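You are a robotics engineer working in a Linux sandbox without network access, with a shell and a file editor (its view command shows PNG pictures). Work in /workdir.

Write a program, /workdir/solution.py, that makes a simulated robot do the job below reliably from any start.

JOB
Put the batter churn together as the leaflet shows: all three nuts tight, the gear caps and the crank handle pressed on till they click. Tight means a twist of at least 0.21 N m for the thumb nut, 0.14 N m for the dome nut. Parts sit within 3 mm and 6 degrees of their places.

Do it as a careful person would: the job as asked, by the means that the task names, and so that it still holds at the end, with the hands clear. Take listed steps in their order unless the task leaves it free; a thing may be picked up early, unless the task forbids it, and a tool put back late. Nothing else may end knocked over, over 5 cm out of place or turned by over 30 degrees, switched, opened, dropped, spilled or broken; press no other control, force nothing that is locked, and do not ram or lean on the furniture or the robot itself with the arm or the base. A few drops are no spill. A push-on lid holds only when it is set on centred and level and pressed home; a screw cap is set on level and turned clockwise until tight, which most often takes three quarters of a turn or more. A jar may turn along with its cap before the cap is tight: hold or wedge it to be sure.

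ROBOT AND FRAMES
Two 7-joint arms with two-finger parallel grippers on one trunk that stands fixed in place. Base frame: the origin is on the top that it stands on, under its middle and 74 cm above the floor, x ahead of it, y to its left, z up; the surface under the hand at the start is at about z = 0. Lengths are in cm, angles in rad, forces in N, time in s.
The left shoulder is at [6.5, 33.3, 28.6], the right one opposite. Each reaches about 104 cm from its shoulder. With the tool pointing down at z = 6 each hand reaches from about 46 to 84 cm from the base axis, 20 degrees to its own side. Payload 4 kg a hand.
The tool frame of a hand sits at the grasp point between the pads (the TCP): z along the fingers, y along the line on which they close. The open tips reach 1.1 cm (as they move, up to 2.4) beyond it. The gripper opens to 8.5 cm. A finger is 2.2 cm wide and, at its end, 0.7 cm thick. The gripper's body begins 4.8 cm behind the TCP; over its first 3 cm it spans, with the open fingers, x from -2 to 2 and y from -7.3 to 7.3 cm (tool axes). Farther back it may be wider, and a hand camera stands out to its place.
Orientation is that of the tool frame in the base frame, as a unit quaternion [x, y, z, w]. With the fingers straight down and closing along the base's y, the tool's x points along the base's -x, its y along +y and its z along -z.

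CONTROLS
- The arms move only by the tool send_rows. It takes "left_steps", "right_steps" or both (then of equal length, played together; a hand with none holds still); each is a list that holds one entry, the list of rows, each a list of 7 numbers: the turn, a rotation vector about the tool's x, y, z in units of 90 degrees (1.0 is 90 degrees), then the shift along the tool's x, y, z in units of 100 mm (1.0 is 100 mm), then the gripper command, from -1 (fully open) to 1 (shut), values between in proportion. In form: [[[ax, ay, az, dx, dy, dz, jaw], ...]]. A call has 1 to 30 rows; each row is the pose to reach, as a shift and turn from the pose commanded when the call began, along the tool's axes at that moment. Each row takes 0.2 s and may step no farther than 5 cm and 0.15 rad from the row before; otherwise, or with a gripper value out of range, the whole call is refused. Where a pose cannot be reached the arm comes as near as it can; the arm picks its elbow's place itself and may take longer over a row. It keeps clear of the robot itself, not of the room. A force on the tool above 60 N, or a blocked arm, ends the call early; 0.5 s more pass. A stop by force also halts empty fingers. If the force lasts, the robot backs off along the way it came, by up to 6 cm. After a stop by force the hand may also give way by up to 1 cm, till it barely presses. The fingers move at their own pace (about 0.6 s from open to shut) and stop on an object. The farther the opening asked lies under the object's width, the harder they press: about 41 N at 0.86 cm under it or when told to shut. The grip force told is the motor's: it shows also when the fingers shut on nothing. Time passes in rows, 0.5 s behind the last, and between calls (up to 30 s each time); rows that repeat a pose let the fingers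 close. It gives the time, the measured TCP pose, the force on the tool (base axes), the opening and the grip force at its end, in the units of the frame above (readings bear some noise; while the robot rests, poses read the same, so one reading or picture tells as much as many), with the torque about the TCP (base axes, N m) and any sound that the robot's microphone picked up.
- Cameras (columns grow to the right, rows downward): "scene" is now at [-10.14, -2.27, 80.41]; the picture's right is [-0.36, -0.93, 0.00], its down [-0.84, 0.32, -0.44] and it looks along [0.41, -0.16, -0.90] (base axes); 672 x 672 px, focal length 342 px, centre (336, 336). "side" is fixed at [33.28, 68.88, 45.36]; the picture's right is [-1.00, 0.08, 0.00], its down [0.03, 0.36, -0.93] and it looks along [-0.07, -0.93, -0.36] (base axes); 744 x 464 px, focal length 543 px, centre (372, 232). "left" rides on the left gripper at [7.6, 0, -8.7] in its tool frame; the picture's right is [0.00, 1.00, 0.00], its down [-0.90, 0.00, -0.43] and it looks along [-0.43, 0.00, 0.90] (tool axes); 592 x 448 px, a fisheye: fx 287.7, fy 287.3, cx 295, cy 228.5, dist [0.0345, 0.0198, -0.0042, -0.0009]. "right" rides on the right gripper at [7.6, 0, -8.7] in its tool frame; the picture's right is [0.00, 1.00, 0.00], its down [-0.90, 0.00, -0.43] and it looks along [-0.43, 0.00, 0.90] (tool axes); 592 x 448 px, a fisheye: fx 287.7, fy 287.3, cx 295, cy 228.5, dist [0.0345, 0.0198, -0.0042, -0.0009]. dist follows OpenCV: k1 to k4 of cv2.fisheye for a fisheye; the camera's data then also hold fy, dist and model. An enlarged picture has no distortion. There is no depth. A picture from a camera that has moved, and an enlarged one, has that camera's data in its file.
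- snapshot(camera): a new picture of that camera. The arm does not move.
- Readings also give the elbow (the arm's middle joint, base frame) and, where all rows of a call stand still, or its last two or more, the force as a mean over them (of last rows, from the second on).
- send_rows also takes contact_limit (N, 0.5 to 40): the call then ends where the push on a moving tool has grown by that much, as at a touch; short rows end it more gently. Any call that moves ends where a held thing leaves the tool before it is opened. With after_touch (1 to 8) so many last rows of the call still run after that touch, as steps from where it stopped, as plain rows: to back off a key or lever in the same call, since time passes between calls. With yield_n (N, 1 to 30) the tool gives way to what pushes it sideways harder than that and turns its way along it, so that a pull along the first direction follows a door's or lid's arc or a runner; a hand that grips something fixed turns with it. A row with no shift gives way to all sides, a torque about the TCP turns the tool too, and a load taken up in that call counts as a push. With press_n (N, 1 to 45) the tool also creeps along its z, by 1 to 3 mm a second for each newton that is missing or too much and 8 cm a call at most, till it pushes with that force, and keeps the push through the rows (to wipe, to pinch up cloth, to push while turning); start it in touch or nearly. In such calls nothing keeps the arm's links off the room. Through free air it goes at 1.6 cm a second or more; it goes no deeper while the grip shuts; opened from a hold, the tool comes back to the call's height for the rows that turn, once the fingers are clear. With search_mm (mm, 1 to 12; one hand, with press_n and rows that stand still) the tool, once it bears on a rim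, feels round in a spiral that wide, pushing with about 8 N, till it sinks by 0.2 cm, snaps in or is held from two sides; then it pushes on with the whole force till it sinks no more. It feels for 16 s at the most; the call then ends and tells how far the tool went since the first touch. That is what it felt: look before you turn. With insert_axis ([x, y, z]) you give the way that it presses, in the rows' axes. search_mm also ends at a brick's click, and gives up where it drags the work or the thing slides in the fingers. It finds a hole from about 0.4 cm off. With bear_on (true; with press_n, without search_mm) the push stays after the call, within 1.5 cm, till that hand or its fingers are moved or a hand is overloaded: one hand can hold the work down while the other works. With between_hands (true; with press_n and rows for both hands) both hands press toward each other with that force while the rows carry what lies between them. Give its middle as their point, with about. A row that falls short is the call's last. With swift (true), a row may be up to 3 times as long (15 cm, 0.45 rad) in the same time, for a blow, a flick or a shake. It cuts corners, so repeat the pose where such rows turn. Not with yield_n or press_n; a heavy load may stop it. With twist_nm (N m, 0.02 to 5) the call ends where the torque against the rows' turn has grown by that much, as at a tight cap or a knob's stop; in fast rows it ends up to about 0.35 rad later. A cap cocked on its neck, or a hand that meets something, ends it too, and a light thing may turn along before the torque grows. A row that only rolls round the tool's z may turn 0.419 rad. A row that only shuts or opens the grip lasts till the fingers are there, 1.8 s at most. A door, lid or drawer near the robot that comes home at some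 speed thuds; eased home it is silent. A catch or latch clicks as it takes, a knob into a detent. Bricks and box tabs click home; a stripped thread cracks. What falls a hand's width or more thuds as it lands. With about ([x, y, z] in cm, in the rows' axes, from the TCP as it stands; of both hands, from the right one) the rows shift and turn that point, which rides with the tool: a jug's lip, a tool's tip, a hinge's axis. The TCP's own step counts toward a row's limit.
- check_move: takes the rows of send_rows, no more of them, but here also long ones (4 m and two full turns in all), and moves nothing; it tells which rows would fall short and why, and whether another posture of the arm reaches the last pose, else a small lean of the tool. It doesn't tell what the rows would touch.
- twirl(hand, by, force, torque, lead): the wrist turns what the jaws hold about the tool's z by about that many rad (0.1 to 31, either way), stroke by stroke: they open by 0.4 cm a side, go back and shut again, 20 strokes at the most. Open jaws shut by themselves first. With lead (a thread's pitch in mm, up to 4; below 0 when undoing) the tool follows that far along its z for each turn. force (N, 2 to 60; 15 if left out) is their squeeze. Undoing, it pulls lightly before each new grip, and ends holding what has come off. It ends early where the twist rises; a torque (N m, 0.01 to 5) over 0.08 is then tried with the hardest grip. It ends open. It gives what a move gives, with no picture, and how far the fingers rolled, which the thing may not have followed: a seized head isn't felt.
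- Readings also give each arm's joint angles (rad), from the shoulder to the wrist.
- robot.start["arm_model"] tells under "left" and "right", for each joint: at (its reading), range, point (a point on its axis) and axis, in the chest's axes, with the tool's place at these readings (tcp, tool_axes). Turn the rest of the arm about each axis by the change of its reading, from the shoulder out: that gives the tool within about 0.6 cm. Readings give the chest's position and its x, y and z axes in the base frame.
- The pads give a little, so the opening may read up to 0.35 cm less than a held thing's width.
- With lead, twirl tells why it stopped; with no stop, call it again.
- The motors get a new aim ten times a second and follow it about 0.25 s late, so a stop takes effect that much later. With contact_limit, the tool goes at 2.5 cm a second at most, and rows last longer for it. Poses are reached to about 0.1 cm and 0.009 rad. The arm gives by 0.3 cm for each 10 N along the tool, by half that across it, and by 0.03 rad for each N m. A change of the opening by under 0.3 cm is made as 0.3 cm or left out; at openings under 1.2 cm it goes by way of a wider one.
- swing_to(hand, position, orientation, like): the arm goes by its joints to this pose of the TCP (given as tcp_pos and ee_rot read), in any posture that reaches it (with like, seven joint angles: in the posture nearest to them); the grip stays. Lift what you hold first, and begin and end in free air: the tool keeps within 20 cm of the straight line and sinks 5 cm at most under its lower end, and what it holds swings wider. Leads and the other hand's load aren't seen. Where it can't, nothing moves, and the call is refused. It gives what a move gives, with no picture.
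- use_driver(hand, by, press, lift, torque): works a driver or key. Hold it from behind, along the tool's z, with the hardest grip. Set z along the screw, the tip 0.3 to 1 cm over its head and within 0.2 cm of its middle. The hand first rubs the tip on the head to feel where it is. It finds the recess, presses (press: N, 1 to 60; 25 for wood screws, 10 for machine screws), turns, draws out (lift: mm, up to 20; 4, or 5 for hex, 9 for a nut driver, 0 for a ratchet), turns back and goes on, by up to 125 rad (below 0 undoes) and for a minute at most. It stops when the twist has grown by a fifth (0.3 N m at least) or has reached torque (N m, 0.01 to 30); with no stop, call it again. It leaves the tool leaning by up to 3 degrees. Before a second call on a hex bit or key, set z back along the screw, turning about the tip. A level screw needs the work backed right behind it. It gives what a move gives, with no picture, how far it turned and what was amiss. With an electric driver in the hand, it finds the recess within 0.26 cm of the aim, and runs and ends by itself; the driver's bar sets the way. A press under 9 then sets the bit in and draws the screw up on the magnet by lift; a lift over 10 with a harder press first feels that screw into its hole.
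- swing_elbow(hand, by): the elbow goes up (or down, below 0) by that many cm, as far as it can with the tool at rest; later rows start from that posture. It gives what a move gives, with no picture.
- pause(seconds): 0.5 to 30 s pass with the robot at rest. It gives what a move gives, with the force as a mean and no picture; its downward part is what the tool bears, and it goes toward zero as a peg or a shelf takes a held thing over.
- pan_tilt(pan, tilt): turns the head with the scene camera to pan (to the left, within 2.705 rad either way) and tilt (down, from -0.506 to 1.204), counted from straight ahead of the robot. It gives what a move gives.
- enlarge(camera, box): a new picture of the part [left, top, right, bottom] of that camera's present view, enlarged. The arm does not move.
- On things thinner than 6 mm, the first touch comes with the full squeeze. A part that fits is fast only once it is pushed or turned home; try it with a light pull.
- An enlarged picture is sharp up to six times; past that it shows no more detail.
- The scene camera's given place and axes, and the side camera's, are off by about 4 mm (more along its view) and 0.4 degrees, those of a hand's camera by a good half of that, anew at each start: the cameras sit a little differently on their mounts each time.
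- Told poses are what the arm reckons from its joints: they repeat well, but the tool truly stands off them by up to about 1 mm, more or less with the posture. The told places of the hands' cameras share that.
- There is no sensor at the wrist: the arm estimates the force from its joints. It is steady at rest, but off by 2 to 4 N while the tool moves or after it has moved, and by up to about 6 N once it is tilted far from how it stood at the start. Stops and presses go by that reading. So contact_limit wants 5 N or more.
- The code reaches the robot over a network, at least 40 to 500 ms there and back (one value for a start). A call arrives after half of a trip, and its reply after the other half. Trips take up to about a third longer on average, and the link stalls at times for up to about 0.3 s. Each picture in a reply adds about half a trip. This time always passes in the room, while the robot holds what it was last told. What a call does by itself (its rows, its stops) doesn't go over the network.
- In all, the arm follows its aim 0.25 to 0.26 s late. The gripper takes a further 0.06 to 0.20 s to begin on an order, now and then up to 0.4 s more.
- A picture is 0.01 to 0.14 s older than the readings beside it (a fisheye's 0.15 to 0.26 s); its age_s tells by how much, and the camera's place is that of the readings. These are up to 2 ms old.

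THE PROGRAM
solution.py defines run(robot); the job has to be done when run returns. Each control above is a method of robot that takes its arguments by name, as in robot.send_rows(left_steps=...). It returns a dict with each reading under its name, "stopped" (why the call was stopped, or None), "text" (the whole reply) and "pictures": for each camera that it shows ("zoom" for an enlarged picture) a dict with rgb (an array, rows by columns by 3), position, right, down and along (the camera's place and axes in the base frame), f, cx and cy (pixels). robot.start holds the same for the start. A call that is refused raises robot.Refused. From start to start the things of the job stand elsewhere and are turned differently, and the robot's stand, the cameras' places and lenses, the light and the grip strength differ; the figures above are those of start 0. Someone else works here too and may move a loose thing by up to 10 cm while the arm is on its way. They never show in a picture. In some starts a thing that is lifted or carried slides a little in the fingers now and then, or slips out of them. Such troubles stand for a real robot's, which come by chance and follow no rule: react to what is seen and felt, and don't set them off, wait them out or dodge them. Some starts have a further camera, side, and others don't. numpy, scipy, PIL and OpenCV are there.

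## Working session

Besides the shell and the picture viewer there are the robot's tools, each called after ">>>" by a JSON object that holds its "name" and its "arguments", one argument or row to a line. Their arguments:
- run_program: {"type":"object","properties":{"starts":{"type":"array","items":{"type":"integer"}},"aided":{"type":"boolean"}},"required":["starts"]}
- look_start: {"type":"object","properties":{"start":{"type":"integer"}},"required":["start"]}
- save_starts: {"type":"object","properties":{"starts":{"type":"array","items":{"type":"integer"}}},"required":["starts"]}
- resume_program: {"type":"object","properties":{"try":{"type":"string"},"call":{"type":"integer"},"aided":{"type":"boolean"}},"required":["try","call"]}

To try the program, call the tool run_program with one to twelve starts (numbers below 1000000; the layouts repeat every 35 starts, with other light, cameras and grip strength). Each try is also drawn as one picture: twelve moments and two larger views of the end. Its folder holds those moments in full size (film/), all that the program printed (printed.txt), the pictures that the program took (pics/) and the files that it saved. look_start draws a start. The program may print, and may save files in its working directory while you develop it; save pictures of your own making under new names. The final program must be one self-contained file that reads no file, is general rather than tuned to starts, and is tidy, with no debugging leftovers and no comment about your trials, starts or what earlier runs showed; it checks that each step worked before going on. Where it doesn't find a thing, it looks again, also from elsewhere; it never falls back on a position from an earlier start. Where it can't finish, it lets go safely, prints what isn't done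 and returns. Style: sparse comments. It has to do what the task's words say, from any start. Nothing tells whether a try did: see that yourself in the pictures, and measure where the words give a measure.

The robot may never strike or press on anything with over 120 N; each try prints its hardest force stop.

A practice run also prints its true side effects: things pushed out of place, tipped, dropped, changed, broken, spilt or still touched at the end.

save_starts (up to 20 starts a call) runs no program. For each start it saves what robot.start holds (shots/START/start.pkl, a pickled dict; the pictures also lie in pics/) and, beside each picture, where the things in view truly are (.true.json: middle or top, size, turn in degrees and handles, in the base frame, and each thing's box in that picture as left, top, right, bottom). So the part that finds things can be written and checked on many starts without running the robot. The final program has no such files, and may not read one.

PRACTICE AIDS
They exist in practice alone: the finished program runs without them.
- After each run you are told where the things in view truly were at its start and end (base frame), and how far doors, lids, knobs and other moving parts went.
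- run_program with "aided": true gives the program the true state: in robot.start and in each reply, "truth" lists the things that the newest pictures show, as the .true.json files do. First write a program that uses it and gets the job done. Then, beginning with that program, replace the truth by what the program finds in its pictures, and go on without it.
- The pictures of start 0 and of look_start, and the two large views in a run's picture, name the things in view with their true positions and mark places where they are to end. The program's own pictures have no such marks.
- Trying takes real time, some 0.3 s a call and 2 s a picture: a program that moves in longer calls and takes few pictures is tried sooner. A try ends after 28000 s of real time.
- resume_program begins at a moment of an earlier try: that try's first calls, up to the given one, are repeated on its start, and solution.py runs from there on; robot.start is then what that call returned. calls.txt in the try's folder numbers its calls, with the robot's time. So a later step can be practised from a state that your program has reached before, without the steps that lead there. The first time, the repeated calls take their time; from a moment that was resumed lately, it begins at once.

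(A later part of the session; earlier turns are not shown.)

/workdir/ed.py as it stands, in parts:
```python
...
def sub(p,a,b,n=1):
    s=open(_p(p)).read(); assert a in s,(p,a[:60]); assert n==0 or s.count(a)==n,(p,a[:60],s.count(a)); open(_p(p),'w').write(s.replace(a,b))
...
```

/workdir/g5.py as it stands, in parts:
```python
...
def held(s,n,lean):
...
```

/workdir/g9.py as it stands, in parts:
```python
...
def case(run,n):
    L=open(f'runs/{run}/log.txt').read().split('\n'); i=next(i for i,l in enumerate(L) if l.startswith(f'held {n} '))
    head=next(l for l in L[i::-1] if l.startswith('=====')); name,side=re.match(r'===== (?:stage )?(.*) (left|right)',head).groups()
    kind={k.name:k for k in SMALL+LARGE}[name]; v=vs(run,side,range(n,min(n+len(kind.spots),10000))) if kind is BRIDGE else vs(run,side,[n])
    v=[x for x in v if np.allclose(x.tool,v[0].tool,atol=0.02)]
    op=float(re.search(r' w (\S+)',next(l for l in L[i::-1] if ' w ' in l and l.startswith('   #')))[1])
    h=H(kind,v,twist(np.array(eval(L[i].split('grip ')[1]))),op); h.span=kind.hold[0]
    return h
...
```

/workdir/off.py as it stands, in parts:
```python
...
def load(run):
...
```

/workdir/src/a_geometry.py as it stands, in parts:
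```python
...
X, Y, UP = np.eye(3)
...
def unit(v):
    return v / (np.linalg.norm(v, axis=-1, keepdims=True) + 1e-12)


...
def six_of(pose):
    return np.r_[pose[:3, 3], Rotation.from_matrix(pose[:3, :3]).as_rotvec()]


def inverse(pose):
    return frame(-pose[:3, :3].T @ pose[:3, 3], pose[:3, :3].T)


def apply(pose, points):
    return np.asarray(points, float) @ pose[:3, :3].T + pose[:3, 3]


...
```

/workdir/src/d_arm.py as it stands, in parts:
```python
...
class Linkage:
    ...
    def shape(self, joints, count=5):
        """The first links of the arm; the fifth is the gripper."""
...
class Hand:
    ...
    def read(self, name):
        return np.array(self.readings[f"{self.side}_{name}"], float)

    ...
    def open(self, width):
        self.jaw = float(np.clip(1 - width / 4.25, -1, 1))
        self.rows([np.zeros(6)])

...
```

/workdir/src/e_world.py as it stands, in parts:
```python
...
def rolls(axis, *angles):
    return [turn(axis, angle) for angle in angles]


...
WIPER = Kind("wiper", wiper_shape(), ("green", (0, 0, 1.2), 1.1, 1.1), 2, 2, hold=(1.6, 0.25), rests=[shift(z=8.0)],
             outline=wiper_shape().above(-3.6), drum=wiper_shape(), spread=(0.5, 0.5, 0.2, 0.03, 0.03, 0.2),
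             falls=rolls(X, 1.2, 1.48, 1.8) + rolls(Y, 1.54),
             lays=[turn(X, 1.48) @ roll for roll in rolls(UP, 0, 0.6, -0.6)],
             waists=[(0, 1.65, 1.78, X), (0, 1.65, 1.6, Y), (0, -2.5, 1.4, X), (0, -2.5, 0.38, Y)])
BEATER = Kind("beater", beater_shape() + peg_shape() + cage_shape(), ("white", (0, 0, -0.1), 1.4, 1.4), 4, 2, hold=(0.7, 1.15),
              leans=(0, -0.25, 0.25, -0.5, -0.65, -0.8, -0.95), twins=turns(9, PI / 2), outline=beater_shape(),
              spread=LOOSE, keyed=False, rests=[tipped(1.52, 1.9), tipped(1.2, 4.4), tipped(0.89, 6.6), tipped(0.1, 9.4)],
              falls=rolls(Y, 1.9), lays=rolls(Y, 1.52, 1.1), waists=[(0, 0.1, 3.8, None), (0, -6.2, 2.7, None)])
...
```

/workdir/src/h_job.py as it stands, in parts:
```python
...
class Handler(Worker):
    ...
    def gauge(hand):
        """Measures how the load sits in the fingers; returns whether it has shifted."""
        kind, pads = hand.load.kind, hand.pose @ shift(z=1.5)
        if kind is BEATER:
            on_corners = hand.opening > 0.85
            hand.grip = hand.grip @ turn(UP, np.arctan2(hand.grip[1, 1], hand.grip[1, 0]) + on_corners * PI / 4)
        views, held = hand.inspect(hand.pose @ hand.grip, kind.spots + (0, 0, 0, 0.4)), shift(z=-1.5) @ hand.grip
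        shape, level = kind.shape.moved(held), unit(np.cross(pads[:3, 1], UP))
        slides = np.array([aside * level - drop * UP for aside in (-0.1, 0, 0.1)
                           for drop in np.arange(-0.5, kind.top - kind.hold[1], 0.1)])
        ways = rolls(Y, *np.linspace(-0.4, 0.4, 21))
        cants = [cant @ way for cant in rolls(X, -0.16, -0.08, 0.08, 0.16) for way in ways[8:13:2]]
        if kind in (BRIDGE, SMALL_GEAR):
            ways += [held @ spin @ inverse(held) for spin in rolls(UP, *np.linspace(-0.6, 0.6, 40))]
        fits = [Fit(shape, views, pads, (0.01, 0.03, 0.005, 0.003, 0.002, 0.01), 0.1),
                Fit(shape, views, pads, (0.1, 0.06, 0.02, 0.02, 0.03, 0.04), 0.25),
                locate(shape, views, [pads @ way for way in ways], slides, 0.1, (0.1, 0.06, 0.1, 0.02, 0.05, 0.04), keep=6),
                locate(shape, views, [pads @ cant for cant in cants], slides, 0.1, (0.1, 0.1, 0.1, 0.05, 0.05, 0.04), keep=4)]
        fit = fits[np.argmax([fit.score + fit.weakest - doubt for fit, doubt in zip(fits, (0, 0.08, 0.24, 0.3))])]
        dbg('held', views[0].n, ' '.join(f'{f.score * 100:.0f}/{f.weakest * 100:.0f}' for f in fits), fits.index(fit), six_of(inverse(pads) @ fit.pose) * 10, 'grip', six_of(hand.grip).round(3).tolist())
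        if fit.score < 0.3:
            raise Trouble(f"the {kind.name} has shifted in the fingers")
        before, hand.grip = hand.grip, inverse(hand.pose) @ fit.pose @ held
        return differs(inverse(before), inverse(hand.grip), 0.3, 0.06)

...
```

```bash
cd /workdir; sed -n 261,460p src/h_job.py; cat src/i_run.py
```

```text
            thing.pose = frame(before[:3, 3], (turn(UP, yaw_of(fit.pose) - yaw_of(before)) @ before)[:3, :3])
        return differs(before, thing.pose, 1, 0.15)

    def line_up(self, hand, seat):
        """Brings the load over its seat; returns the load's pose once seated."""
        thing, kind = hand.load, hand.load.kind
        marks = seat.marks.edges[:, 0]
        marks = marks[(np.linalg.norm(marks[:, None] - seat.spots[:, :3], axis=-1) < 0.7 * seat.spots[:, 3]).any(1)]
        top = max(part.pose[2, 3] + part.kind.top for part in self.scene.things if part.fitted)
        for _ in range(4):
            before, goal = seat.pose, Planner(self, thing).leaving(hand, seat, inverse(hand.grip), hand.span)[1]
            if goal is None:
                self.set_down(hand)
                raise Lost(thing, "had to be put down")
            sitting, hover = inverse(before) @ goal @ hand.grip, raised(goal, seat.entry + 0.6, seat.axis)
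            far, near = self.stations(hand, hover, apply(before, marks[::len(marks) // 40 + 1]), hand.opening,
                                      [thing, seat.host], max(3, top + 1.5 - apply(hover, hand.load_points)[:, 2].min()))
            self.travel(hand, far)
            if self.gauge(hand) or self.track(hand) or seat.host.kind in SMALL and kind is not CAP and self.respin(hand, seat.host):
                continue
            place = seat.pose
            views = hand.inspect(place, seat.spots)
            hand.move(frame(place[:3, 3] - before[:3, 3]) @ near)
            views += hand.inspect(place, seat.spots)
            for view in views:
                view.screen = view.screen + kind.shape.moved(view.tool @ hand.grip)
            fit = locate(seat.marks, views, [place], lattice(0.42, 0.06), 0.06, (0.3, 0.3, 0.08, 0.002, 0.002, 0.05),
                         self.scene.cover([thing, seat.host], place[:3, 3]))
            dbg('seat', views[0].n, round(fit.score, 2), fit.count, six_of(inverse(place) @ fit.pose) * 10)
            if fit.score > 0.33:
                goal = fit.pose @ sitting @ inverse(hand.grip)
                hand.move(raised(goal, seat.entry + 0.6, seat.axis))
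                hand.settle(raised(goal, seat.entry + 0.35, seat.axis))
                return fit.pose @ sitting
        raise Trouble(f"the {kind.name} cannot be brought over its place")

    @staticmethod
    def lower(hand, goal, height, pace, axis=UP, limit=7):
        """Goes straight down to a height over the goal; returns whether it touched something before."""
        return hand.pose[2, 3] > goal[2, 3] + height + 0.05 and hand.move(raised(goal, height, axis), pace, touch=limit)

    def insert(self, hand, goal, seat):
        """Lowers the load into its seat, feeling for the way in if it is held up; returns whether it is home."""
        hand.heard, down = "", (-seat.axis @ goal[:3, :3]).tolist()
        legs = [(seat.entry - 1.2, 0.09), (1.5, 0.35)] * (seat.entry > 3) + [(-0.3, 0.09)]
        any(self.lower(hand, goal, height, pace, seat.axis) for height, pace in legs)
        dbg('lowered', round(hand.pose[2, 3] - goal[2, 3], 2), (hand.pose - goal)[:2, 3] * 10)
        for _ in range(2):
            height = hand.pose[2, 3] - goal[2, 3]
            if height > min(seat.play, HOME) and apart(hand.pose[:3, 3], goal[:3, 3]) < ASTRAY:
                hand.rows(STILL, press_n=10, search_mm=3, insert_axis=down)
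                dbg('searched', round(hand.pose[2, 3] - goal[2, 3], 2), (hand.pose - goal)[:2, 3] * 10)
                if hand.pose[2, 3] - goal[2, 3] > height - 0.15:
                    break
        if not -0.9 < hand.pose[2, 3] - goal[2, 3] < seat.play or apart(hand.pose[:3, 3], goal[:3, 3]) > ASTRAY:
            return False
        for force in (16, 25, 36) * seat.clicks:
            if not hand.clicked:
                hand.rows(STILL, press_n=force, insert_axis=down)
        return hand.clicked or not seat.clicks

    def let_go(self, hand):
        thing, hand.load = hand.load, None
        thing.pose = hand.pose @ hand.grip
        hand.way_back = backed(thing.kind, thing.pose, hand.aim), released(hand.span)
        self.back_off(hand)

    def confirm(self, hand, thing, seated):
        """Looks whether a part sits as meant; if not, notes how it does sit."""
        kind, cover = thing.kind, self.scene.cover([thing], thing.middle)
        views = hand.inspect(seated, kind.spots)
        fit = spun(kind, views, seated, (0.06, 0.06, 0.2, 0.02, 0.02, 0.06), cover)
        seated = matched(seated, fit.pose, 0)
        tries = [raised(seated, z) @ turn(heading(k * PI / 4), tilt) for z in np.arange(0, 2.5, 0.4)
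                 for k, tilt in [(0, 0), *itertools.product(range(8), (0.06, 0.15, 0.25))]]
        askew = locate(kind.shape, views, tries, lattice(0.6, 0.2), 0.2, LOOSE, cover, 6)
        dbg('confirm', views[0].n, round(fit.score, 2), round(askew.score, 2), fit.count, six_of(inverse(seated) @ fit.pose) * 10, fit.pose[:3, 3])
        fit = askew if askew.score > fit.score + 0.15 or fit.score < 0.33 else fit
        rise = apply(fit.pose - seated, kind.shape.cloud)[:, 2].max()
        if fit.score > 0.33 and rise < 0.45 and not differs(seated, fit.pose, 0.33, 0.1):
            return fit.pose
        thing.pose = fit.pose
        raise Trouble(f"the {kind.name} does not sit in its place")

    def bare_places(self, thing, lay):
        """Seats just over the bare table for a thing held in some way, the handiest first."""
        kind, (far, right) = thing.kind, self.scene.walls
        others = cKDTree(np.r_[self.scene.points([thing]), self.scene.clutter][:, :2])
        spots = lattice(60, 3) + (36, 0, 0)
        spots = spots[(spots[:, 0] > 17) & (spots[:, 0] < far - 8) & (abs(spots[:, 1] - right - 60) < 50)]
        room = others.query(spots[:, :2])[0] - kind.radius
        tray = self.scene.one(TRAY)
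        if tray:
            room[(abs(apply(inverse(tray.pose), spots)[:, :2]) < TRAY.size).all(1)] = 0
        order = np.argsort(np.linalg.norm(spots - (thing.middle + (38, 0, 0)) / 2, axis=1) - 3 * np.minimum(room, 8))
        for spot, way in itertools.product(spots[order][room[order] > 2][:60:3], turns(8 if kind.folds or abs(lay[2, 2]) < 0.99 else 1)):
            held, settled = (frame(spot - apply(pose, kind.middle) * (1, 1, 0)) @ kind.grounded(pose)
                             for pose in (way @ lay, way @ kind.lays[0]))
            yield Seat(None, raised(held, 1.0), sag=inverse(raised(held, 1.0)) @ settled)

    def set_down(self, hand, places=()):
        """Lays the load on the table: at one of these places, or else wherever there is room."""
        thing, planner = hand.load, Planner(self, hand.load)
        anywhere = (place for lay in (*thing.kind.lays, hand.pose @ hand.grip) for place in self.bare_places(thing, lay))
        for place in itertools.chain(places, anywhere):
            goal = planner.leaving(hand, place, inverse(hand.grip), hand.span)[1]
            if goal is None or cKDTree(self.scene.clutter).query(place.pose[:3, 3] * (1, 1, 0))[0] < 3:
                continue
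            self.travel(hand, raised(goal, 2.5))
            self.lower(hand, goal, 0.3, 0.4) or self.lower(hand, goal, -1.3, 0.1, limit=6)
            if hand.pose[2, 3] - goal[2, 3] < 0.4:
                return self.let_go(hand)
            self.scene.clutter = np.r_[self.scene.clutter, apply(goal, hand.load_points) * (1, 1, 0)]
            self.lift(hand)
        raise Trouble(f"there is no room to put the {thing.kind.name} down")

    def restage(self, planner, seat):
        """Sets a thing upright or moves it to where it is easier to take; returns whether there was a way."""
        thing, kind = planner.thing, planner.kind
        grasps = [grasp for grasp in kind.usual + kind.steep + kind.low_grasps(thing.pose) if planner.plan(thing.pose, None, [grasp])]
        for lay in (*kind.lays, thing.pose) if grasps else ():
            firsts = ((planner.plan(thing.pose, place, grasps), place) for place in self.bare_places(thing, lay))
            ways = ((first, planner.direct(place.pose @ place.sag, seat), place) for first, place in firsts if first)
            options = list(itertools.islice((way for way in ways if way[1]), 10))
            if options:
                first, _, place = min(options, key=lambda way: way[0].cost + way[1].cost)
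                dbg('===== stage', kind.name, first.hand.side, round(first.cost, 2), 'w', first.width, 'lean', round(PI - tilt_of(thing.pose @ first.grasp), 2), 'lay', round(tilt_of(lay), 2), thing.middle, place.pose[:3, 3])
                self.take(first)
                self.set_down(first.hand, [place])
                self.search(thing, -thing.kind.radius)
                return True
        return False

    def drag(self, planner):
        """Draws a thing into the open with the shut fingers pressed on top of it; returns whether there was a way."""
        thing, spaces = planner.thing, planner.spaces
        points, top = thing.body.cloud, apply(thing.pose, thing.kind.mark)
        top[2] = points[np.linalg.norm((points - top)[:, :2], axis=1) < 1.2, 2].max()
        way = max((4.5 * heading(k * PI / 8) for k in range(16)),
                  key=lambda way: self.chance() + sum(spaces[self.left].room(points + share * way) for share in (0.2, 0.5, 1)))
        for lean, aside, spin, hand in itertools.product((0, 0.35, -0.35), (0, 0.1), turns(12), spaces):
            tool = frame(top + aside * way) @ spin @ pinch(0, 0, lean)
            if all(spaces[hand].straight(tool, frame(step) @ tool, 0) > 0.05 for step in (way, 6 * UP)):
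                dbg('===== drag', thing.kind.name, hand.side, top, way, lean, aside)
                tool = self.sight(Plan(0, hand, thing, inverse(thing.pose) @ tool, -APPROACH_SLACK))
                hand.move(raised(tool, 1.0))
                if self.lower(hand, tool, -0.7, 0.1):
                    steps = [np.r_[share * way @ tool[:3, :3], 0, 0, 0] for share in np.clip(np.linspace(-0.4, 1, 22), 0, 1)]
                    hand.rows(steps, press_n=8, insert_axis=(-tool[2, :3]).tolist())
                hand.move(raised(hand.aim, 4), 0.8)
                self.search(thing, 4)
                return True
        return False

    def choose(self, kind, seat):
        """A plan for a loose thing of the kind; one is first moved if no hand can do it in one go."""
        for _ in range(5):
            if not self.scene.loose(kind):
                self.explore(kind)
            things = sorted(self.scene.loose(kind), key=lambda thing: self.dice.random())
            in_seat = [thing for thing in things if np.linalg.norm(thing.pose[:3, 3] - seat.pose[:3, 3]) < 4]
            planners = [Planner(self, thing) for thing in in_seat or things]
            plans = [plan for plan in (planner.direct(planner.thing.pose, seat) for planner in planners) if plan]
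            if plans:
                return min(plans, key=lambda plan: plan.cost + 10 * max(0, Scene.SURE - plan.thing.score))
            if not any(self.restage(planner, seat) for planner in planners) and not any(map(self.drag, planners)):
                self.scene.letdowns.append(planners[0].thing)
                raise Lost(planners[0].thing, "seems to lie where no hand can take it")
        raise Trouble(f"the {kind.name} lies awkwardly")

    def fit(self, kind, seat):
        """Takes a part, unless a hand holds one already, and puts it into its seat."""
        hand = next((hand for hand in self.hands if hand.load), None)
        if not hand:
            plan = self.choose(kind, seat)
            dbg('=====', kind.name, plan.hand.side, round(plan.cost, 2), 'lean', round(PI - tilt_of(plan.grasp), 2), plan.thing.middle)
            hand = plan.hand
            self.take(plan)
            self.gauge(hand)
            if pad_end(inverse(hand.grip), hand.span) > 0.7 * kind.top + 0.3 * kind.hold[1]:
                self.lower(hand, plan.thing.pose @ inverse(hand.grip), -0.3, 0.2)
                self.let_go(hand)
                raise Lost(plan.thing, "had slid to the ends of the fingers")
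        thing = hand.load
        for _ in range(3):
            seated = self.line_up(hand, seat)
            if self.insert(hand, seated @ inverse(hand.grip), seat):
                break
            self.lift(hand)
        else:
            raise Trouble(f"the {kind.name} does not go home")
        self.let_go(hand)
        found = seated if seat.clicks else self.confirm(hand, thing, seated @ seat.sag)
        thing.pose = upright((*(found if kind is BRIDGE else seat.pose)[:2, 3], seat.pose[2, 3]), yaw_of(found)) @ seat.sag
        thing.fitted, thing.score, seat.part = True, 1.0, thing
        return thing


# ---------------------------------------------------------------- the job

TRIES, KNOCKS = 12, 3
THREAD_PITCH_MM = 1.5


class Assembler(Handler):
    def clear_hands(self, keep=False):
        """After a mishap: gets the fingers out of the things, and puts down what is held unless it is to be kept."""
        for hand in self.hands:
            if hand.way_back:
                self.back_off(hand)
            if hand.load:
                self.lift(hand, 0)
                if not keep:
                    thing = hand.load
                    self.set_down(hand)
                    thing.score = 0.0

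    def persist(self, step, *arguments):
        """Does a step, setting things right and trying again when it goes wrong."""
        lost = None
        self.scene.snags.clear()
        for self.failures in range(TRIES):
            try:
                if self.failures:
                    self.clear_hands(keep=self.failures % 3 > 0 and (not lost or lost.fitted))
                if lost and not lost.fitted:
                    self.search(lost)
                elif lost:
                    self.find_churn()
                lost = None
                return step(*arguments)
            except (Trouble, self.robot.Refused) as trouble:
                print(f"Setting right: {trouble}.")
                dbg('TROUBLE', trouble)
                lost = trouble.thing if isinstance(trouble, Lost) else lost
                self.scene.snags.append(trouble.points if isinstance(trouble, Blocked) else np.zeros((0, 3)))
                self.knocks += isinstance(trouble, Blocked)
                if isinstance(trouble, Blocked) and self.knocks > KNOCKS:
                    raise
        raise Trouble(f"it went wrong {TRIES} times")

    def grip_plan(self, part, grasps):
        plan = Planner(self, part).plan(part.pose, None, grasps)
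        if not plan:
            raise Trouble(f"no hand reaches the {part.kind.name}")
        dbg('===== at', part.kind.name, plan.hand.side, round(plan.cost, 2))
        return plan

    def square_up(self, wiper, seat):
        """Sees that a wiper stands square in its slot; shutting the fingers on it sets it right."""
        for _ in range(3):
            plan = self.grip_plan(wiper, WIPER.usual)
            self.sight(plan)
            squared = matched(seat.pose, wiper.pose, 2)
            askew, wiper.pose = abs(yaw_of(inverse(squared) @ wiper.pose)), squared
            dbg('askew', round(askew, 3))
            if askew < 0.06:
                return
            self.enclose(plan, squared @ plan.grasp)
            plan.hand.open(plan.width - 0.4)
            self.back_off(plan.hand)
        raise Trouble("a wiper stays askew")

    def wind(self, crank, handle, bridge):
        """Turns the crank by its handle till it stands along the bridge."""
        for _ in range(5):
            plan = self.grip_plan(handle, HANDLE.usual)
            hand, tool = plan.hand, self.sight(plan)
            reach = apply(inverse(bridge.pose), handle.pose[:3, 3])
            askew = wrap(np.arctan2(reach[1], reach[0]), PI)
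            dbg('wind', round(askew, 3), reach)
            if abs(askew) < 0.06:
                return
            self.enclose(plan, tool)
            hand.open(plan.width - 0.3)
            step = bridge.pose @ turn(UP, np.clip(-askew, -0.6, 0.6) / 5) @ inverse(bridge.pose)
            for _ in range(5):
                crank.pose, handle.pose = step @ crank.pose, step @ handle.pose
                tool = frame(apply(step, tool[:3, 3]), tool[:3, :3])
                hand.way_back = backed(HANDLE, handle.pose, tool), released(plan.width)
                hand.move(tool, 0.3)
            self.back_off(hand)
        raise Trouble("the crank stays askew")

    def tighten(self, nut, height, torque):
        """Runs a nut down its thread to that height and tightens it."""
        kind, place = nut.kind, nut.pose
        plan = self.grip_plan(nut, kind.grasps((0,)))
        hand, tool = plan.hand, raised(self.sight(plan), 0.25)
        self.enclose(plan, tool)
        lowest = tool[2, 3] - nut.pose[2, 3] + height
        tight, rolled = False, 0.0
        while not tight and rolled < 55:
            reply = hand.call("twirl", hand=hand.side, by=31, force=15, torque=torque, lead=THREAD_PITCH_MM)
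            tight, rolled = "torque asked" in (reply["stopped"] or ""), rolled + max(reply.get("fingers rolled", 0), 5)
            if reply["stopped"] and not tight:
                break
            if not tight and hand.pose[2, 3] < lowest:
                hand.move(raised(hand.pose, lowest - hand.pose[2, 3] + 0.1))
        hand.way_back = raised(hand.aim, 2.5), 0
        self.back_off(hand)
        seated = upright((*nut.pose[:2, 3], height), yaw_of(nut.pose))
        tries = [raised(seated, z) @ twin for z in np.arange(0, 1, 0.1) for twin in kind.twins or [np.eye(4)]]
        fit = locate(kind.shape, hand.inspect(seated, kind.spots), tries, np.zeros((1, 3)), 0.08,
                     (0.03, 0.03, 0.2, 0.01, 0.01, 0.1), self.scene.cover([nut]))
        dbg('tightened', tight, round(rolled, 1), round(fit.score, 2), (fit.pose - seated)[:3, 3] * 10)
        nut.pose = upright((*place[:2, 3], max(height, fit.pose[2, 3])), yaw_of(fit.pose))
        if not tight or fit.score > 0.33 and fit.pose[2, 3] > height + HOME:
            raise Trouble(f"the {kind.name} is not tight on its seat")

    def fasten(self, kind, seat, height, torque):
        nut = seat.part or self.fit(kind, seat)
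        try:
            self.tighten(nut, height, torque)
        except Lost as lost:
            if lost.thing is nut:
                nut.fitted, seat.part = False, None
            raise

    def put(self, kind, host, offset, entry, spots, **options):
        part = self.persist(self.fit, kind, Seat(host, offset, entry, spots, **options))
        checkpoint(self, kind.name.replace(' ', '') + str(sum(t.fitted for t in self.scene.all(kind))))
        return part

    def screw_on(self, kind, bridge, x, z, thread, marks, torque):
        seat = Seat(bridge, shift(x, 0, z + thread), 0.35, [(0, 0, -0.2, 1.8)], marks.moved(shift(z=-thread)), play=0.17)
        self.persist(self.fasten, kind, seat, bridge.pose[2, 3] + z, torque)
        checkpoint(self, 'tight' + str(sum(t.fitted for t in self.scene.all(kind))) + kind.name[0])

    def assemble(self):
        """Follows the leaflet, telling each step when it is done."""
        self.persist(self.draw_back)
        self.persist(self.explore, FOOT)
        for hand in (self.right, self.left):
            self.persist(self.calibrate, hand)
        foot = self.scene.one(FOOT)
        foot.fitted = True
        checkpoint(self, 'calib')
        yield "foot"
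        self.put(BOWL, foot, shift(z=BOWL_Z), 1.0, FOOT.spots - (0, 0, BOWL_Z, 0))
        yield "bowl"
        bridge = self.put(BRIDGE, foot, shift(z=BRIDGE_TOP), 2.3, FOOT.spots - (0, 0, BRIDGE_TOP, 0))
        yield "bridge"
        for x in (POST_X, -POST_X):
            self.screw_on(THUMB_NUT, bridge, x, 0, 0.8, stud_shape(), 0.3)
        yield "thumb nuts"
        slots = [shift(x, 0, 0.1) for x in (SLOT_X + 0.04, -SLOT_X - 0.04)]
        wipers = [self.put(WIPER, bridge, slot, 7.3, [(0, 0, 0, 3)]) for slot in slots]
        yield "wipers"
        beaters = [self.put(BEATER, bridge, shift(x), 8.85, [(0, 0, 0, 3.2)]) for x in (BEATER_X, -BEATER_X)]
        yield "beaters"
        for beater in beaters:
            self.put(SMALL_GEAR, beater, shift(z=GEAR_Z), 2.45, [(0, 0, 1.2, 2.8)])
        yield "small gears"
        for beater in beaters:
            self.put(CAP, beater, shift(z=CAP_Z), 0.65, [(0, 0, 0.3, 1.8)], clicks=True)
        for wiper, slot in zip(wipers, slots):
            self.persist(self.square_up, wiper, Seat(bridge, slot))
        yield "gear caps"
        gear = self.put(LARGE_GEAR, bridge, shift(z=GEAR_Z), 5.5, [(0, 0, 4.5, 2.5), (0, 0, 0, 2.5)])
        yield "large gear"
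        lengthwise = [way for way in turns(4) if abs((inverse(bridge.pose) @ gear.pose @ way)[0, 0]) > 0.7]
        crank = self.put(CRANK, gear, shift(z=CRANK_Z - GEAR_Z), 2.1, [(0, 0, 0.5, 3.2)], ways=lengthwise,
                         sag=shift(z=0.08) @ turn(Y, 0.07))
        yield "crank arm"
        self.screw_on(DOME_NUT, bridge, 0, DOME_Z, 0.6, spindle_tip_shape(), 0.2)
        yield "dome nut"
        handle = self.put(HANDLE, crank, shift(CRANK_REACH, 0, CRANK_THICK), 1.4, [(0, 0, 1.2, 1.6)],
                          marks=crank_pin_shape(), clicks=True)
        self.persist(self.wind, crank, handle, bridge)
        yield "crank handle"

    def withdraw(self):
        self.persist(self.clear_hands)
        for hand in self.hands:
            self.persist(self.park, hand)


STEPS = ["foot", "bowl", "bridge", "thumb nuts", "wipers", "beaters", "small gears", "gear caps", "large gear",
         "crank arm", "dome nut", "crank handle"]


def run(robot):
    assembler, done = Assembler(robot), []
    try:
        for step in assembler.assemble():
            done.append(step)
        print("The churn is assembled.")
    except Trouble as trouble:
        print(f"Stopped, as {trouble}. Not done: {', '.join(step for step in STEPS if step not in done)}.")
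    try:
        assembler.withdraw()
    except Trouble:
        print("The hands could not be parked.")
```

```bash
cd /workdir; cat q8.py; echo ------; cat q3.py; echo ------; cat g9.py; echo -----; cat lib.py; echo ----; cat ed.py; cat src/z_debug.py; ls runs | tail -30; ls /tmp/h_old.py
```

```text
from g9 import *
import time
truth={122:(4.83,.05,3.78),125:(5.02,-.04,2.45),128:(4.91,.02,1.04),131:(4.91,.02,1.04),134:(4.91,-.03,1.35),138:(4.91,-.03,1.35)}
for n,t in truth.items():
    h=case('029_start32',n); kind=h.load.kind; views=h.v; pads=h.pose@shift(z=1.5); held=shift(z=-1.5)@h.grip
    shape,level=kind.shape.moved(held),unit(np.cross(pads[:3,1],UP))
    print(n,'now',apply(h.grip,kind.middle),'truth',t)
    side=unit(np.cross(held[:3,2],Y))
    for label,sw,aside,keep in (('plain',(0,),(-.1,0,.1),6),('swing',(-.03,-.015,0,.015,.03),(-.1,0,.1),8),('wide',(-.03,-.015,0,.015,.03),(-.3,-.2,-.1,0,.1,.2,.3),8)):
        t0=time.time()
        slides=np.array([a*level-d*UP for a in aside for d in np.arange(-0.5,kind.top-kind.hold[1],0.1)])
        ways=[w@turn(side,s) for w in rolls(Y,*np.linspace(-0.6,0.6,31)) for s in sw]
        f=locate(shape,views,[pads@w for w in ways],slides,0.1,(0.1,0.06,0.1,0.02,0.05,0.04),keep=keep)
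        print('   ',label,round(f.score,2),round(f.weakest,2),apply(inverse(h.pose)@f.pose@held,kind.middle),round(time.time()-t0,1))
------
from g9 import *
import g9,g7,sys
def dbg(*a): global last; last=a
src=open('/tmp/h_old.py').read(); G=dict(globals()); G['dbg']=dbg; exec(src,G); old=G['Handler'].gauge
G2=dict(globals()); G2['dbg']=dbg; exec(open('src/h_job.py').read(),G2); new=G2['Handler'].gauge
tot=0
for run in sorted(glob.glob('runs/027*'))[int(sys.argv[1])::2]:
    run=run[5:]
    for l in open(f'runs/{run}/log.txt'):
        if not l.startswith('held'): continue
        p=l.split(); n=int(p[1]); s=[sum(map(int,x.split('/'))) for x in p[2:5]]
        if max(s[:2])>125: continue
        r=[]
        for f in (old,new):
            h=case(run,n); k=h.load.kind
            for fk in (G,G2): pass
            try: f(h)
            except Trouble: pass
            r.append((h.grip,last[2:4]))
        tot+=1
        d=abs(apply(r[0][0],k.shape.cloud)-apply(r[1][0],k.shape.cloud)).max()
        if d>0.08: print(run,n,k.name,round(d,2),r[0][1],r[1][1],six_of(inverse(h.grip*0+r[0][0])@r[1][0]),flush=True)
print(tot)
------
exec(open('g7.py').read().split("if __name__")[0])
import re
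def case(run,n):
    L=open(f'runs/{run}/log.txt').read().split('\n'); i=next(i for i,l in enumerate(L) if l.startswith(f'held {n} '))
    head=next(l for l in L[i::-1] if l.startswith('=====')); name,side=re.match(r'===== (?:stage )?(.*) (left|right)',head).groups()
    kind={k.name:k for k in SMALL+LARGE}[name]; v=vs(run,side,range(n,min(n+len(kind.spots),10000))) if kind is BRIDGE else vs(run,side,[n])
    v=[x for x in v if np.allclose(x.tool,v[0].tool,atol=0.02)]
    op=float(re.search(r' w (\S+)',next(l for l in L[i::-1] if ' w ' in l and l.startswith('   #')))[1])
    h=H(kind,v,twist(np.array(eval(L[i].split('grip ')[1]))),op); h.span=kind.hold[0]
    return h
if __name__=='__main__':
    ims=[]
    for run,n in (('025_start50',228),('025_start39',106),('025_start39',114),('025_start53',96)):
        h=case(run,n); k=h.load.kind; ims.append(crop(h.v[-1],k.shape,h.pose@h.grip,min(k.radius,5.5)+0.4,380))
    save(ims,4)
-----
import glob,pickle,json
from PIL import Image
for _f in sorted(glob.glob('/workdir/src/[a-i]_*.py')): exec(compile(open(_f).read(),_f,'exec'))
np.set_printoptions(precision=2,suppress=True,linewidth=170)
from tr import truth
def views_of(run):
    return [(s,View(p,T,MOUNT,8.5),q) for s,p,T,q in pickle.load(open(run+'/survey.pkl','rb'))]
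def draw(view,shape,pose,im=None,col=(0,255,255),gain=1.3):
    im=np.clip(view.rgb*gain,0,255).astype(np.uint8) if im is None else im
    for u in view.sight(shape,pose)[1]: cv2.circle(im,(int(u[0]*16),int(u[1]*16)),14,col,-1,cv2.LINE_AA,4)
    return im
def save(ims,cols,w=None,name='m'):
    ims=[cv2.resize(m,(w,int(m.shape[0]*w/m.shape[1])),interpolation=cv2.INTER_AREA) if w else m for m in ims]
    h=max(m.shape[0] for m in ims); w=max(m.shape[1] for m in ims); W=np.zeros((h*((len(ims)+cols-1)//cols),w*cols,3),np.uint8)
    for i,m in enumerate(ims): W[i//cols*h:i//cols*h+m.shape[0],i%cols*w:i%cols*w+m.shape[1]]=m
    Image.fromarray(W).save(f'/workdir/pics/{name}.png')
def dbg(*a): pass
def V(run,n):
    p,tool,mount,opening,arms=pickle.load(open(f'/workdir/runs/{run}/v/{n}.pkl','rb')); p['rgb']=cv2.imdecode(p['rgb'],1)
    a=Shape(); a.solids=arms or []
    return View(p,tool,mount,opening,a)
def allV(run): 
    import os
    return {n:V(run,n) for n in range(2,len(os.listdir(f'/workdir/runs/{run}/v')))}
def crop(view,shape,pose,r,size=300,gain=1.4,cover=None,at=None):
    c=apply(pose,(shape.cloud.min(0)+shape.cloud.max(0))/2) if at is None else at; u=view.project(c[None])[0]; k=size/2/(r*view.scale(c))
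    im=cv2.warpAffine(np.clip(view.rgb*gain,0,255).astype(np.uint8),np.array([[k,0,size/2-k*u[0]],[0,k,size/2-k*u[1]]]),(size,size),flags=cv2.INTER_CUBIC)
    for p in (view.sight(shape,pose,cover)[1]-u)*k+size/2: cv2.circle(im,(int(p[0]*16),int(p[1]*16)),14,(0,255,255),-1,cv2.LINE_AA,4)
    return im
class _R:
    Refused=Exception
def offline(path):
    things,wall,hands,readings,start,*rest=pickle.load(open('/workdir/runs/'+path,'rb'))
    r=_R(); r.start={**start,**readings}; w=globals().get('Assembler',Handler)(r); w.scene.right_wall=wall
    K={k.name:k for k in LARGE+SMALL+(RACK,LEAFLET)}
    if rest: w.scene.clutter=rest[0]
    for n,p,s,f in things: t=Thing(K[n],p,s); t.fitted=f; w.scene.things.append(t)
    for h,(m,j) in zip(w.hands,hands): h.mount,h.jaw=m,j
    return w
----
def _p(p): return '/workdir/src/'+p+('' if p.endswith('.py') else '.py')
def sub(p,a,b,n=1):
    s=open(_p(p)).read(); assert a in s,(p,a[:60]); assert n==0 or s.count(a)==n,(p,a[:60],s.count(a)); open(_p(p),'w').write(s.replace(a,b))
def between(p,a,b,new):
    s=open(_p(p)).read(); i=s.index(a); j=s.index(b,i) if b else len(s); open(_p(p),'w').write(s[:i]+new+s[j:])

# ======== development harness (not part of the final file)
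import pickle, time, traceback, sys
_L = open('log.txt', 'w'); _T0 = time.time()
np.set_printoptions(precision=2, suppress=True, linewidth=200, legacy='1.25')
def dbg(*a): print(*a, file=_L, flush=True)
class _Spy:
    def __init__(s, robot): s.r = robot; s.start = robot.start; s.Refused = robot.Refused; s.n = 0; s.pics = 0
    def __getattr__(s, name):
        def f(**k):
            side = k.get('hand') or k.get('camera') or ('left' if 'left_steps' in k else 'right' if 'right_steps' in k else '')
            opt = {a: b for a, b in k.items() if b != 18 and a not in ('left_steps', 'right_steps', 'hand', 'camera', 'orientation', 'like', 'position', 'box')}
            try: r = getattr(s.r, name)(**k)
            except s.r.Refused as e:
                dbg('   REFUSED', name, side, k.get('position'), e); raise
            s.n += 1
            extra = [l for l in r['text'].split('\n') if not l.startswith(('time_s', 'left_', 'right_', 'chest', 'head', 'left joints', 'right joints', 'truth'))]
            if name in ('enlarge', 'snapshot'): s.pics += 1; _moves(r); return r
            if name == 'pause' and not extra: return r
            _moves(r)
            h = side or 'left'; st = k.get(h + '_steps')
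            dbg(f"   #{s.n} t{r.get('time_s', 0):.0f} {h[0]} {name[:5]}", f"{len(st[0])}r j{st[0][-1][6]:.2f}" if st else '', opt or '', r.get(h + '_tcp_pos'), 'F', r.get(h + '_force'), 'w', r.get(h + '_grip_width'), r.get(h + '_gripper_force'),
                ('J',r.get(h+'_joint angles'),'T',r.get(h+'_ft_torque')) if name=='twirl' or 'twist_nm' in k else '', ('STOP ' + str(r['stopped']).replace('the force on the tool changed by as much as was asked; the commanded pose now lies on the row\'s line, as far along as the tool got','touch').replace('stopped in ','')) if r['stopped'] else '', ' | '.join(e for e in extra if e != r['stopped'] and not e.startswith('stopped')))
            return r
        return f
_seen={}; _W=[]; _held={}; _TF=open('truth.txt','w')
from scipy.optimize import linear_sum_assignment as _lsa
def _moves(r):
    try: _moves_(r)
    except Exception as e: dbg('HARNESS',repr(e))
def _moves_(r):
    T=r.get('truth') or []
    n=_W[0].left.robot.n if _W else 0
    for name in {t['name'] for t in T}:
        now=[t for t in T if t['name']==name]; old=_seen.setdefault(name,[])
        pairs=list(zip(*_lsa(np.array([[np.linalg.norm(np.subtract(t['centre'],u['centre'])) for u in old] for t in now])))) if old else []
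        for i,t in enumerate(now):
            if i not in [a for a,b in pairs]: old.append(dict(t))
        for i,j in pairs:
            t,u=now[i],old[j]; c=np.array(t['centre']); d=np.linalg.norm(c-u['centre'])
            if d>3 and len(old)<2 and name in ('wire beater','bowl wiper','small gear','gear cap','thumb nut'): old.append(dict(t)); continue
            h=next((h for w in _W for h in w.hands if h.load and _TN.get(h.load.kind.name,h.load.kind.name)==name and (np.linalg.norm(h.read('tcp_pos')-u['centre'])<h.load.kind.radius+4.5 or u.get('held')) and u is min(old,key=lambda o:np.linalg.norm(apply(h.pose@h.grip,h.load.kind.middle)-o['centre'])-50*o.get('held',0))),None)
            if h:
                P=frame(r[h.side+'_tcp_pos'],Rotation.from_quat(r[h.side+'_ee_rot']).as_matrix()) if h.side+'_tcp_pos' in r else h.pose; rel=apply(inverse(P),c)
                if u.get('held') and d>0.05 and np.linalg.norm(rel-u['rel'])>0.3: dbg('SLIDE',n,name,u['rel'],'->',rel,'at',c,t['yaw'],t['tilt']); u['rel']=rel
                if not u.get('held'): u['rel']=rel
                u['held']=True
            elif u.get('held'): u['held']=False; dbg('LEFT',n,name,t['centre'],t['yaw'],t['tilt'])
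            if d>0.16 or abs(t['tilt']-u['tilt'])>1 or abs(wrap(t['yaw']-u['yaw'],360))>1 or h:
                if not h and (d>0.16 or abs(t['tilt']-u['tilt'])>1 or abs(wrap(t['yaw']-u['yaw'],360))>1): dbg('TRUTH',n,name,u['centre'],u['yaw'],u['tilt'],'->',t['centre'],t['yaw'],t['tilt'])
                print(n,name,t['centre'],t['yaw'],t['tilt'],file=_TF,flush=True)
                u.update(t)
_WI=Worker.__init__
def _wi(s,robot): _WI(s,robot); _W[:]=[s]
Worker.__init__=_wi
_TN={'foot':'churn foot','bowl':'steel mixing bowl','bridge':'churn bridge','wiper':'bowl wiper','beater':'wire beater'}
def report(scene, T, kind=None):
    if kind is FOOT: return
    for t in scene.loose(kind) if kind else scene.things:
        c=[u for u in T if u['name']==_TN.get(t.kind.name,t.kind.name)]; e=''
        if c:
            u=min(c,key=lambda u:np.linalg.norm(u['centre']-t.middle)); e=f"err {t.middle-u['centre']} tilt {np.degrees(tilt_of(t.pose)):.0f}/{u['tilt']} yaw {np.degrees(yaw_of(t.pose)):.0f}/{u['yaw']}"
        dbg((' FOUND' if kind else ' R') if not c or np.linalg.norm(t.middle-u['centre'])<1.2 or t.kind is LEAFLET else 'TRUTH-MISS',t.kind.name,t.middle.round(1),round(t.score,2),e)
    if not kind: dbg('walls',scene.walls)
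_pick=[]
_V=View.__init__
def _vi(s,picture,tool,mount,opening,arms=None):
    _V(s,picture,tool,mount,opening,arms); s.raw=(picture,tool,mount,opening); s.n=len(_pick); _pick.append(1)
    if _KEEP:
        import os; os.makedirs('v',exist_ok=True)
        p=dict(picture); p['rgb']=cv2.imencode('.jpg',picture['rgb'],[1,95])[1]; pickle.dump((p,tool,mount,opening,arms and arms.solids),open(f'v/{s.n}.pkl','wb'))
View.__init__=_vi
_KEEP=True
_run = run
def run(robot):
    spy = _Spy(robot)
    global _START
    _START = robot.start
    try: _run(spy)
    except Exception:
        dbg(''.join(l for l in traceback.format_exc().splitlines(True)[-9:] if '^^' not in l)); print(traceback.format_exc().splitlines()[-1])
    for w in _W: checkpoint(w,'end')
    dbg('real', round(time.time() - _T0), 'cpu', round(time.process_time()), 'calls', spy.n, 'pics', spy.pics)
_KINDS={k.name:k for k in LARGE+SMALL+(RACK,LEAFLET)}
def checkpoint(w,name):
    if name=='calib' and _seen: report(w.scene,[u for v in _seen.values() for u in v])
    r=w.left.robot; dbg('CHECKPOINT',name,'call',r.n,'real',round(time.time()-_T0))
    pickle.dump(([(t.kind.name,t.pose,t.score,t.fitted) for t in w.scene.things],w.scene.right_wall,[(h.mount,h.jaw) for h in w.hands],{k:v for k,v in w.left.readings.items() if k not in('pictures',)},_START,w.scene.clutter),open(f'ck_{name}.pkl','wb'))
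def restore(robot,cls,path):
    things,wall,hands,readings,start,*rest=pickle.load(open('/workdir/runs/'+path,'rb'))
    global _START
    _START=start; robot.start={**start,**readings,**{k:v for k,v in robot.start.items() if k!='pictures'}}
    w=cls(robot); w.scene.right_wall=wall
    if rest: w.scene.clutter=rest[0]
    for n,p,s,f in things: t=Thing(_KINDS[n],p,s); t.fitted=f; w.scene.things.append(t)
    for h,(m,j) in zip(w.hands,hands): h.mount,h.jaw=m,j
    return w
026_start81
026_start83
026_start84
026_start86
026_start87
026_start89
027_start36
027_start37
027_start41
027_start45
027_start48
027_start53
027_start73
027_start74
027_start79
027_start81
027_start84
027_start89
028_start108
028_start117
029_start106
029_start107
029_start108
029_start112
029_start120
029_start30
029_start31
029_start32
029_start33
029_start34
/tmp/h_old.py
```

```bash
cd /workdir; cp -r src src_bak7; cp src/h_job.py /tmp/h_old.py; python - <<'E'
from ed import *
sub('h_job','''            ways += [held @ spin @ inverse(held) for spin in rolls(UP, *np.linspace(-0.6, 0.6, 40))]
''','''            ways += [held @ spin @ inverse(held) for spin in rolls(UP, *np.linspace(-0.6, 0.6, 40))]
        elif kind in (BEATER, WIPER):
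            sways = rolls(unit(np.cross(held[:3, 2], Y)), -0.03, -0.015, 0, 0.015, 0.03)
            ways = [way @ sway for way in rolls(Y, *np.linspace(-0.6, 0.6, 31)) for sway in sways]
''')
sub('h_job','(0.1, 0.06, 0.1, 0.02, 0.05, 0.04), keep=6)','(0.1, 0.06, 0.1, 0.02, 0.05, 0.04), keep=8)')
E
cat > q9.py <<'E'
from g9 import *
import sys,time
def dbg(*a): global last; last=a
src=open('/tmp/h_old.py').read(); G=dict(globals()); G['dbg']=dbg; exec(src,G); old=G['Handler'].gauge
G2=dict(globals()); G2['dbg']=dbg; exec(open('src/h_job.py').read(),G2); new=G2['Handler'].gauge
tot=0
for run in sorted(glob.glob('runs/029*'))[int(sys.argv[1])::2]:
    run=run[5:]
    for l in open(f'runs/{run}/log.txt'):
        if not l.startswith('held'): continue
        p=l.split(); n=int(p[1])
        h=case(run,n); k=h.load.kind
        if k not in (BEATER,WIPER): continue
        r=[]
        for f in (old,new):
            h=case(run,n); t=time.process_time()
            try: f(h)
            except Trouble: pass
            r.append((h.grip,last[2:4],time.process_time()-t))
        tot+=1
        d=abs(apply(r[0][0],k.shape.cloud)-apply(r[1][0],k.shape.cloud)).max()
        if d>0.08: print(run,n,k.name,round(d,2),r[0][1],r[1][1],six_of(inverse(r[0][0])@r[1][0]),round(r[0][2],1),round(r[1][2],1),flush=True)
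print(tot,r[0][2],r[1][2])
E
(OMP_NUM_THREADS=1 python q9.py 0 > /tmp/a0.txt 2>&1 &  OMP_NUM_THREADS=1 python q9.py 1 > /tmp/a1.txt 2>&1; wait); cat /tmp/a0.txt /tmp/a1.txt
```

```text
029_start120 165 beater 0.22 ('42/12 50/14 54/44 31/29', 2) ('42/12 50/14 60/55 31/29', 2) [ 0.02 -0.1  -0.02 -0.02 -0.02  0.  ] 1.7 3.2
029_start33 197 beater 0.12 ('43/17 56/48 60/51 38/29', 1) ('43/17 56/48 62/59 38/29', 2) [-0.01 -0.04 -0.02  0.02  0.01 -0.04] 1.6 3.6
43 1.9220492460000003 4.3588573680000025
029_start112 121 wiper 0.3 ('38/5 59/48 60/48 22/15', 1) ('38/5 59/48 72/57 22/15', 2) [-0.19  0.01 -0.29 -0.01 -0.01  0.05] 1.0 2.5
029_start32 122 beater 1.67 ('31/20 35/27 42/35 47/34', 1) ('31/20 35/27 68/64 47/34', 2) [ 0.06  0.39 -0.02  0.17 -0.02 -0.02] 1.7 3.5
029_start32 125 beater 4.54 ('31/23 34/32 38/30 37/32', 1) ('31/23 34/32 64/61 37/32', 2) [ 0.02  0.88  0.19  0.44 -0.    0.01] 1.7 3.5
029_start32 134 beater 6.35 ('36/9 39/16 39/13 37/20', 1) ('36/9 39/16 52/30 37/20', 2) [ 0.01  1.47  0.45  0.58  0.   -0.03] 1.6 3.5
029_start32 138 beater 6.96 ('28/9 32/13 36/15 32/24', 1) ('28/9 32/13 60/30 32/24', 2) [ 0.03  1.43  0.52  0.65 -0.    0.01] 1.6 3.7
029_start32 141 beater 6.71 ('38/10 40/10 42/21 28/21', 0) ('38/10 40/10 56/32 28/21', 2) [ 0.07  1.59  0.53  0.61  0.01 -0.02] 1.6 3.5
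029_start32 144 beater 6.4 ('38/12 38/12 38/18 31/22', 0) ('38/12 38/12 56/33 31/22', 2) [0.06 1.31 0.58 0.6  0.01 0.  ] 1.6 3.1
029_start32 148 beater 6.6 ('34/9 36/11 41/24 32/21', 0) ('34/9 36/11 50/27 32/21', 2) [ 0.09  1.47  0.58  0.6  -0.02  0.  ] 1.6 3.7
029_start32 163 beater 0.16 ('55/50 57/51 58/50 49/33', 0) ('55/50 57/51 65/64 49/33', 2) [-0.02 -0.04 -0.02 -0.   -0.01  0.06] 1.5 3.5
50 1.8614624929999763 3.755538826999981
```

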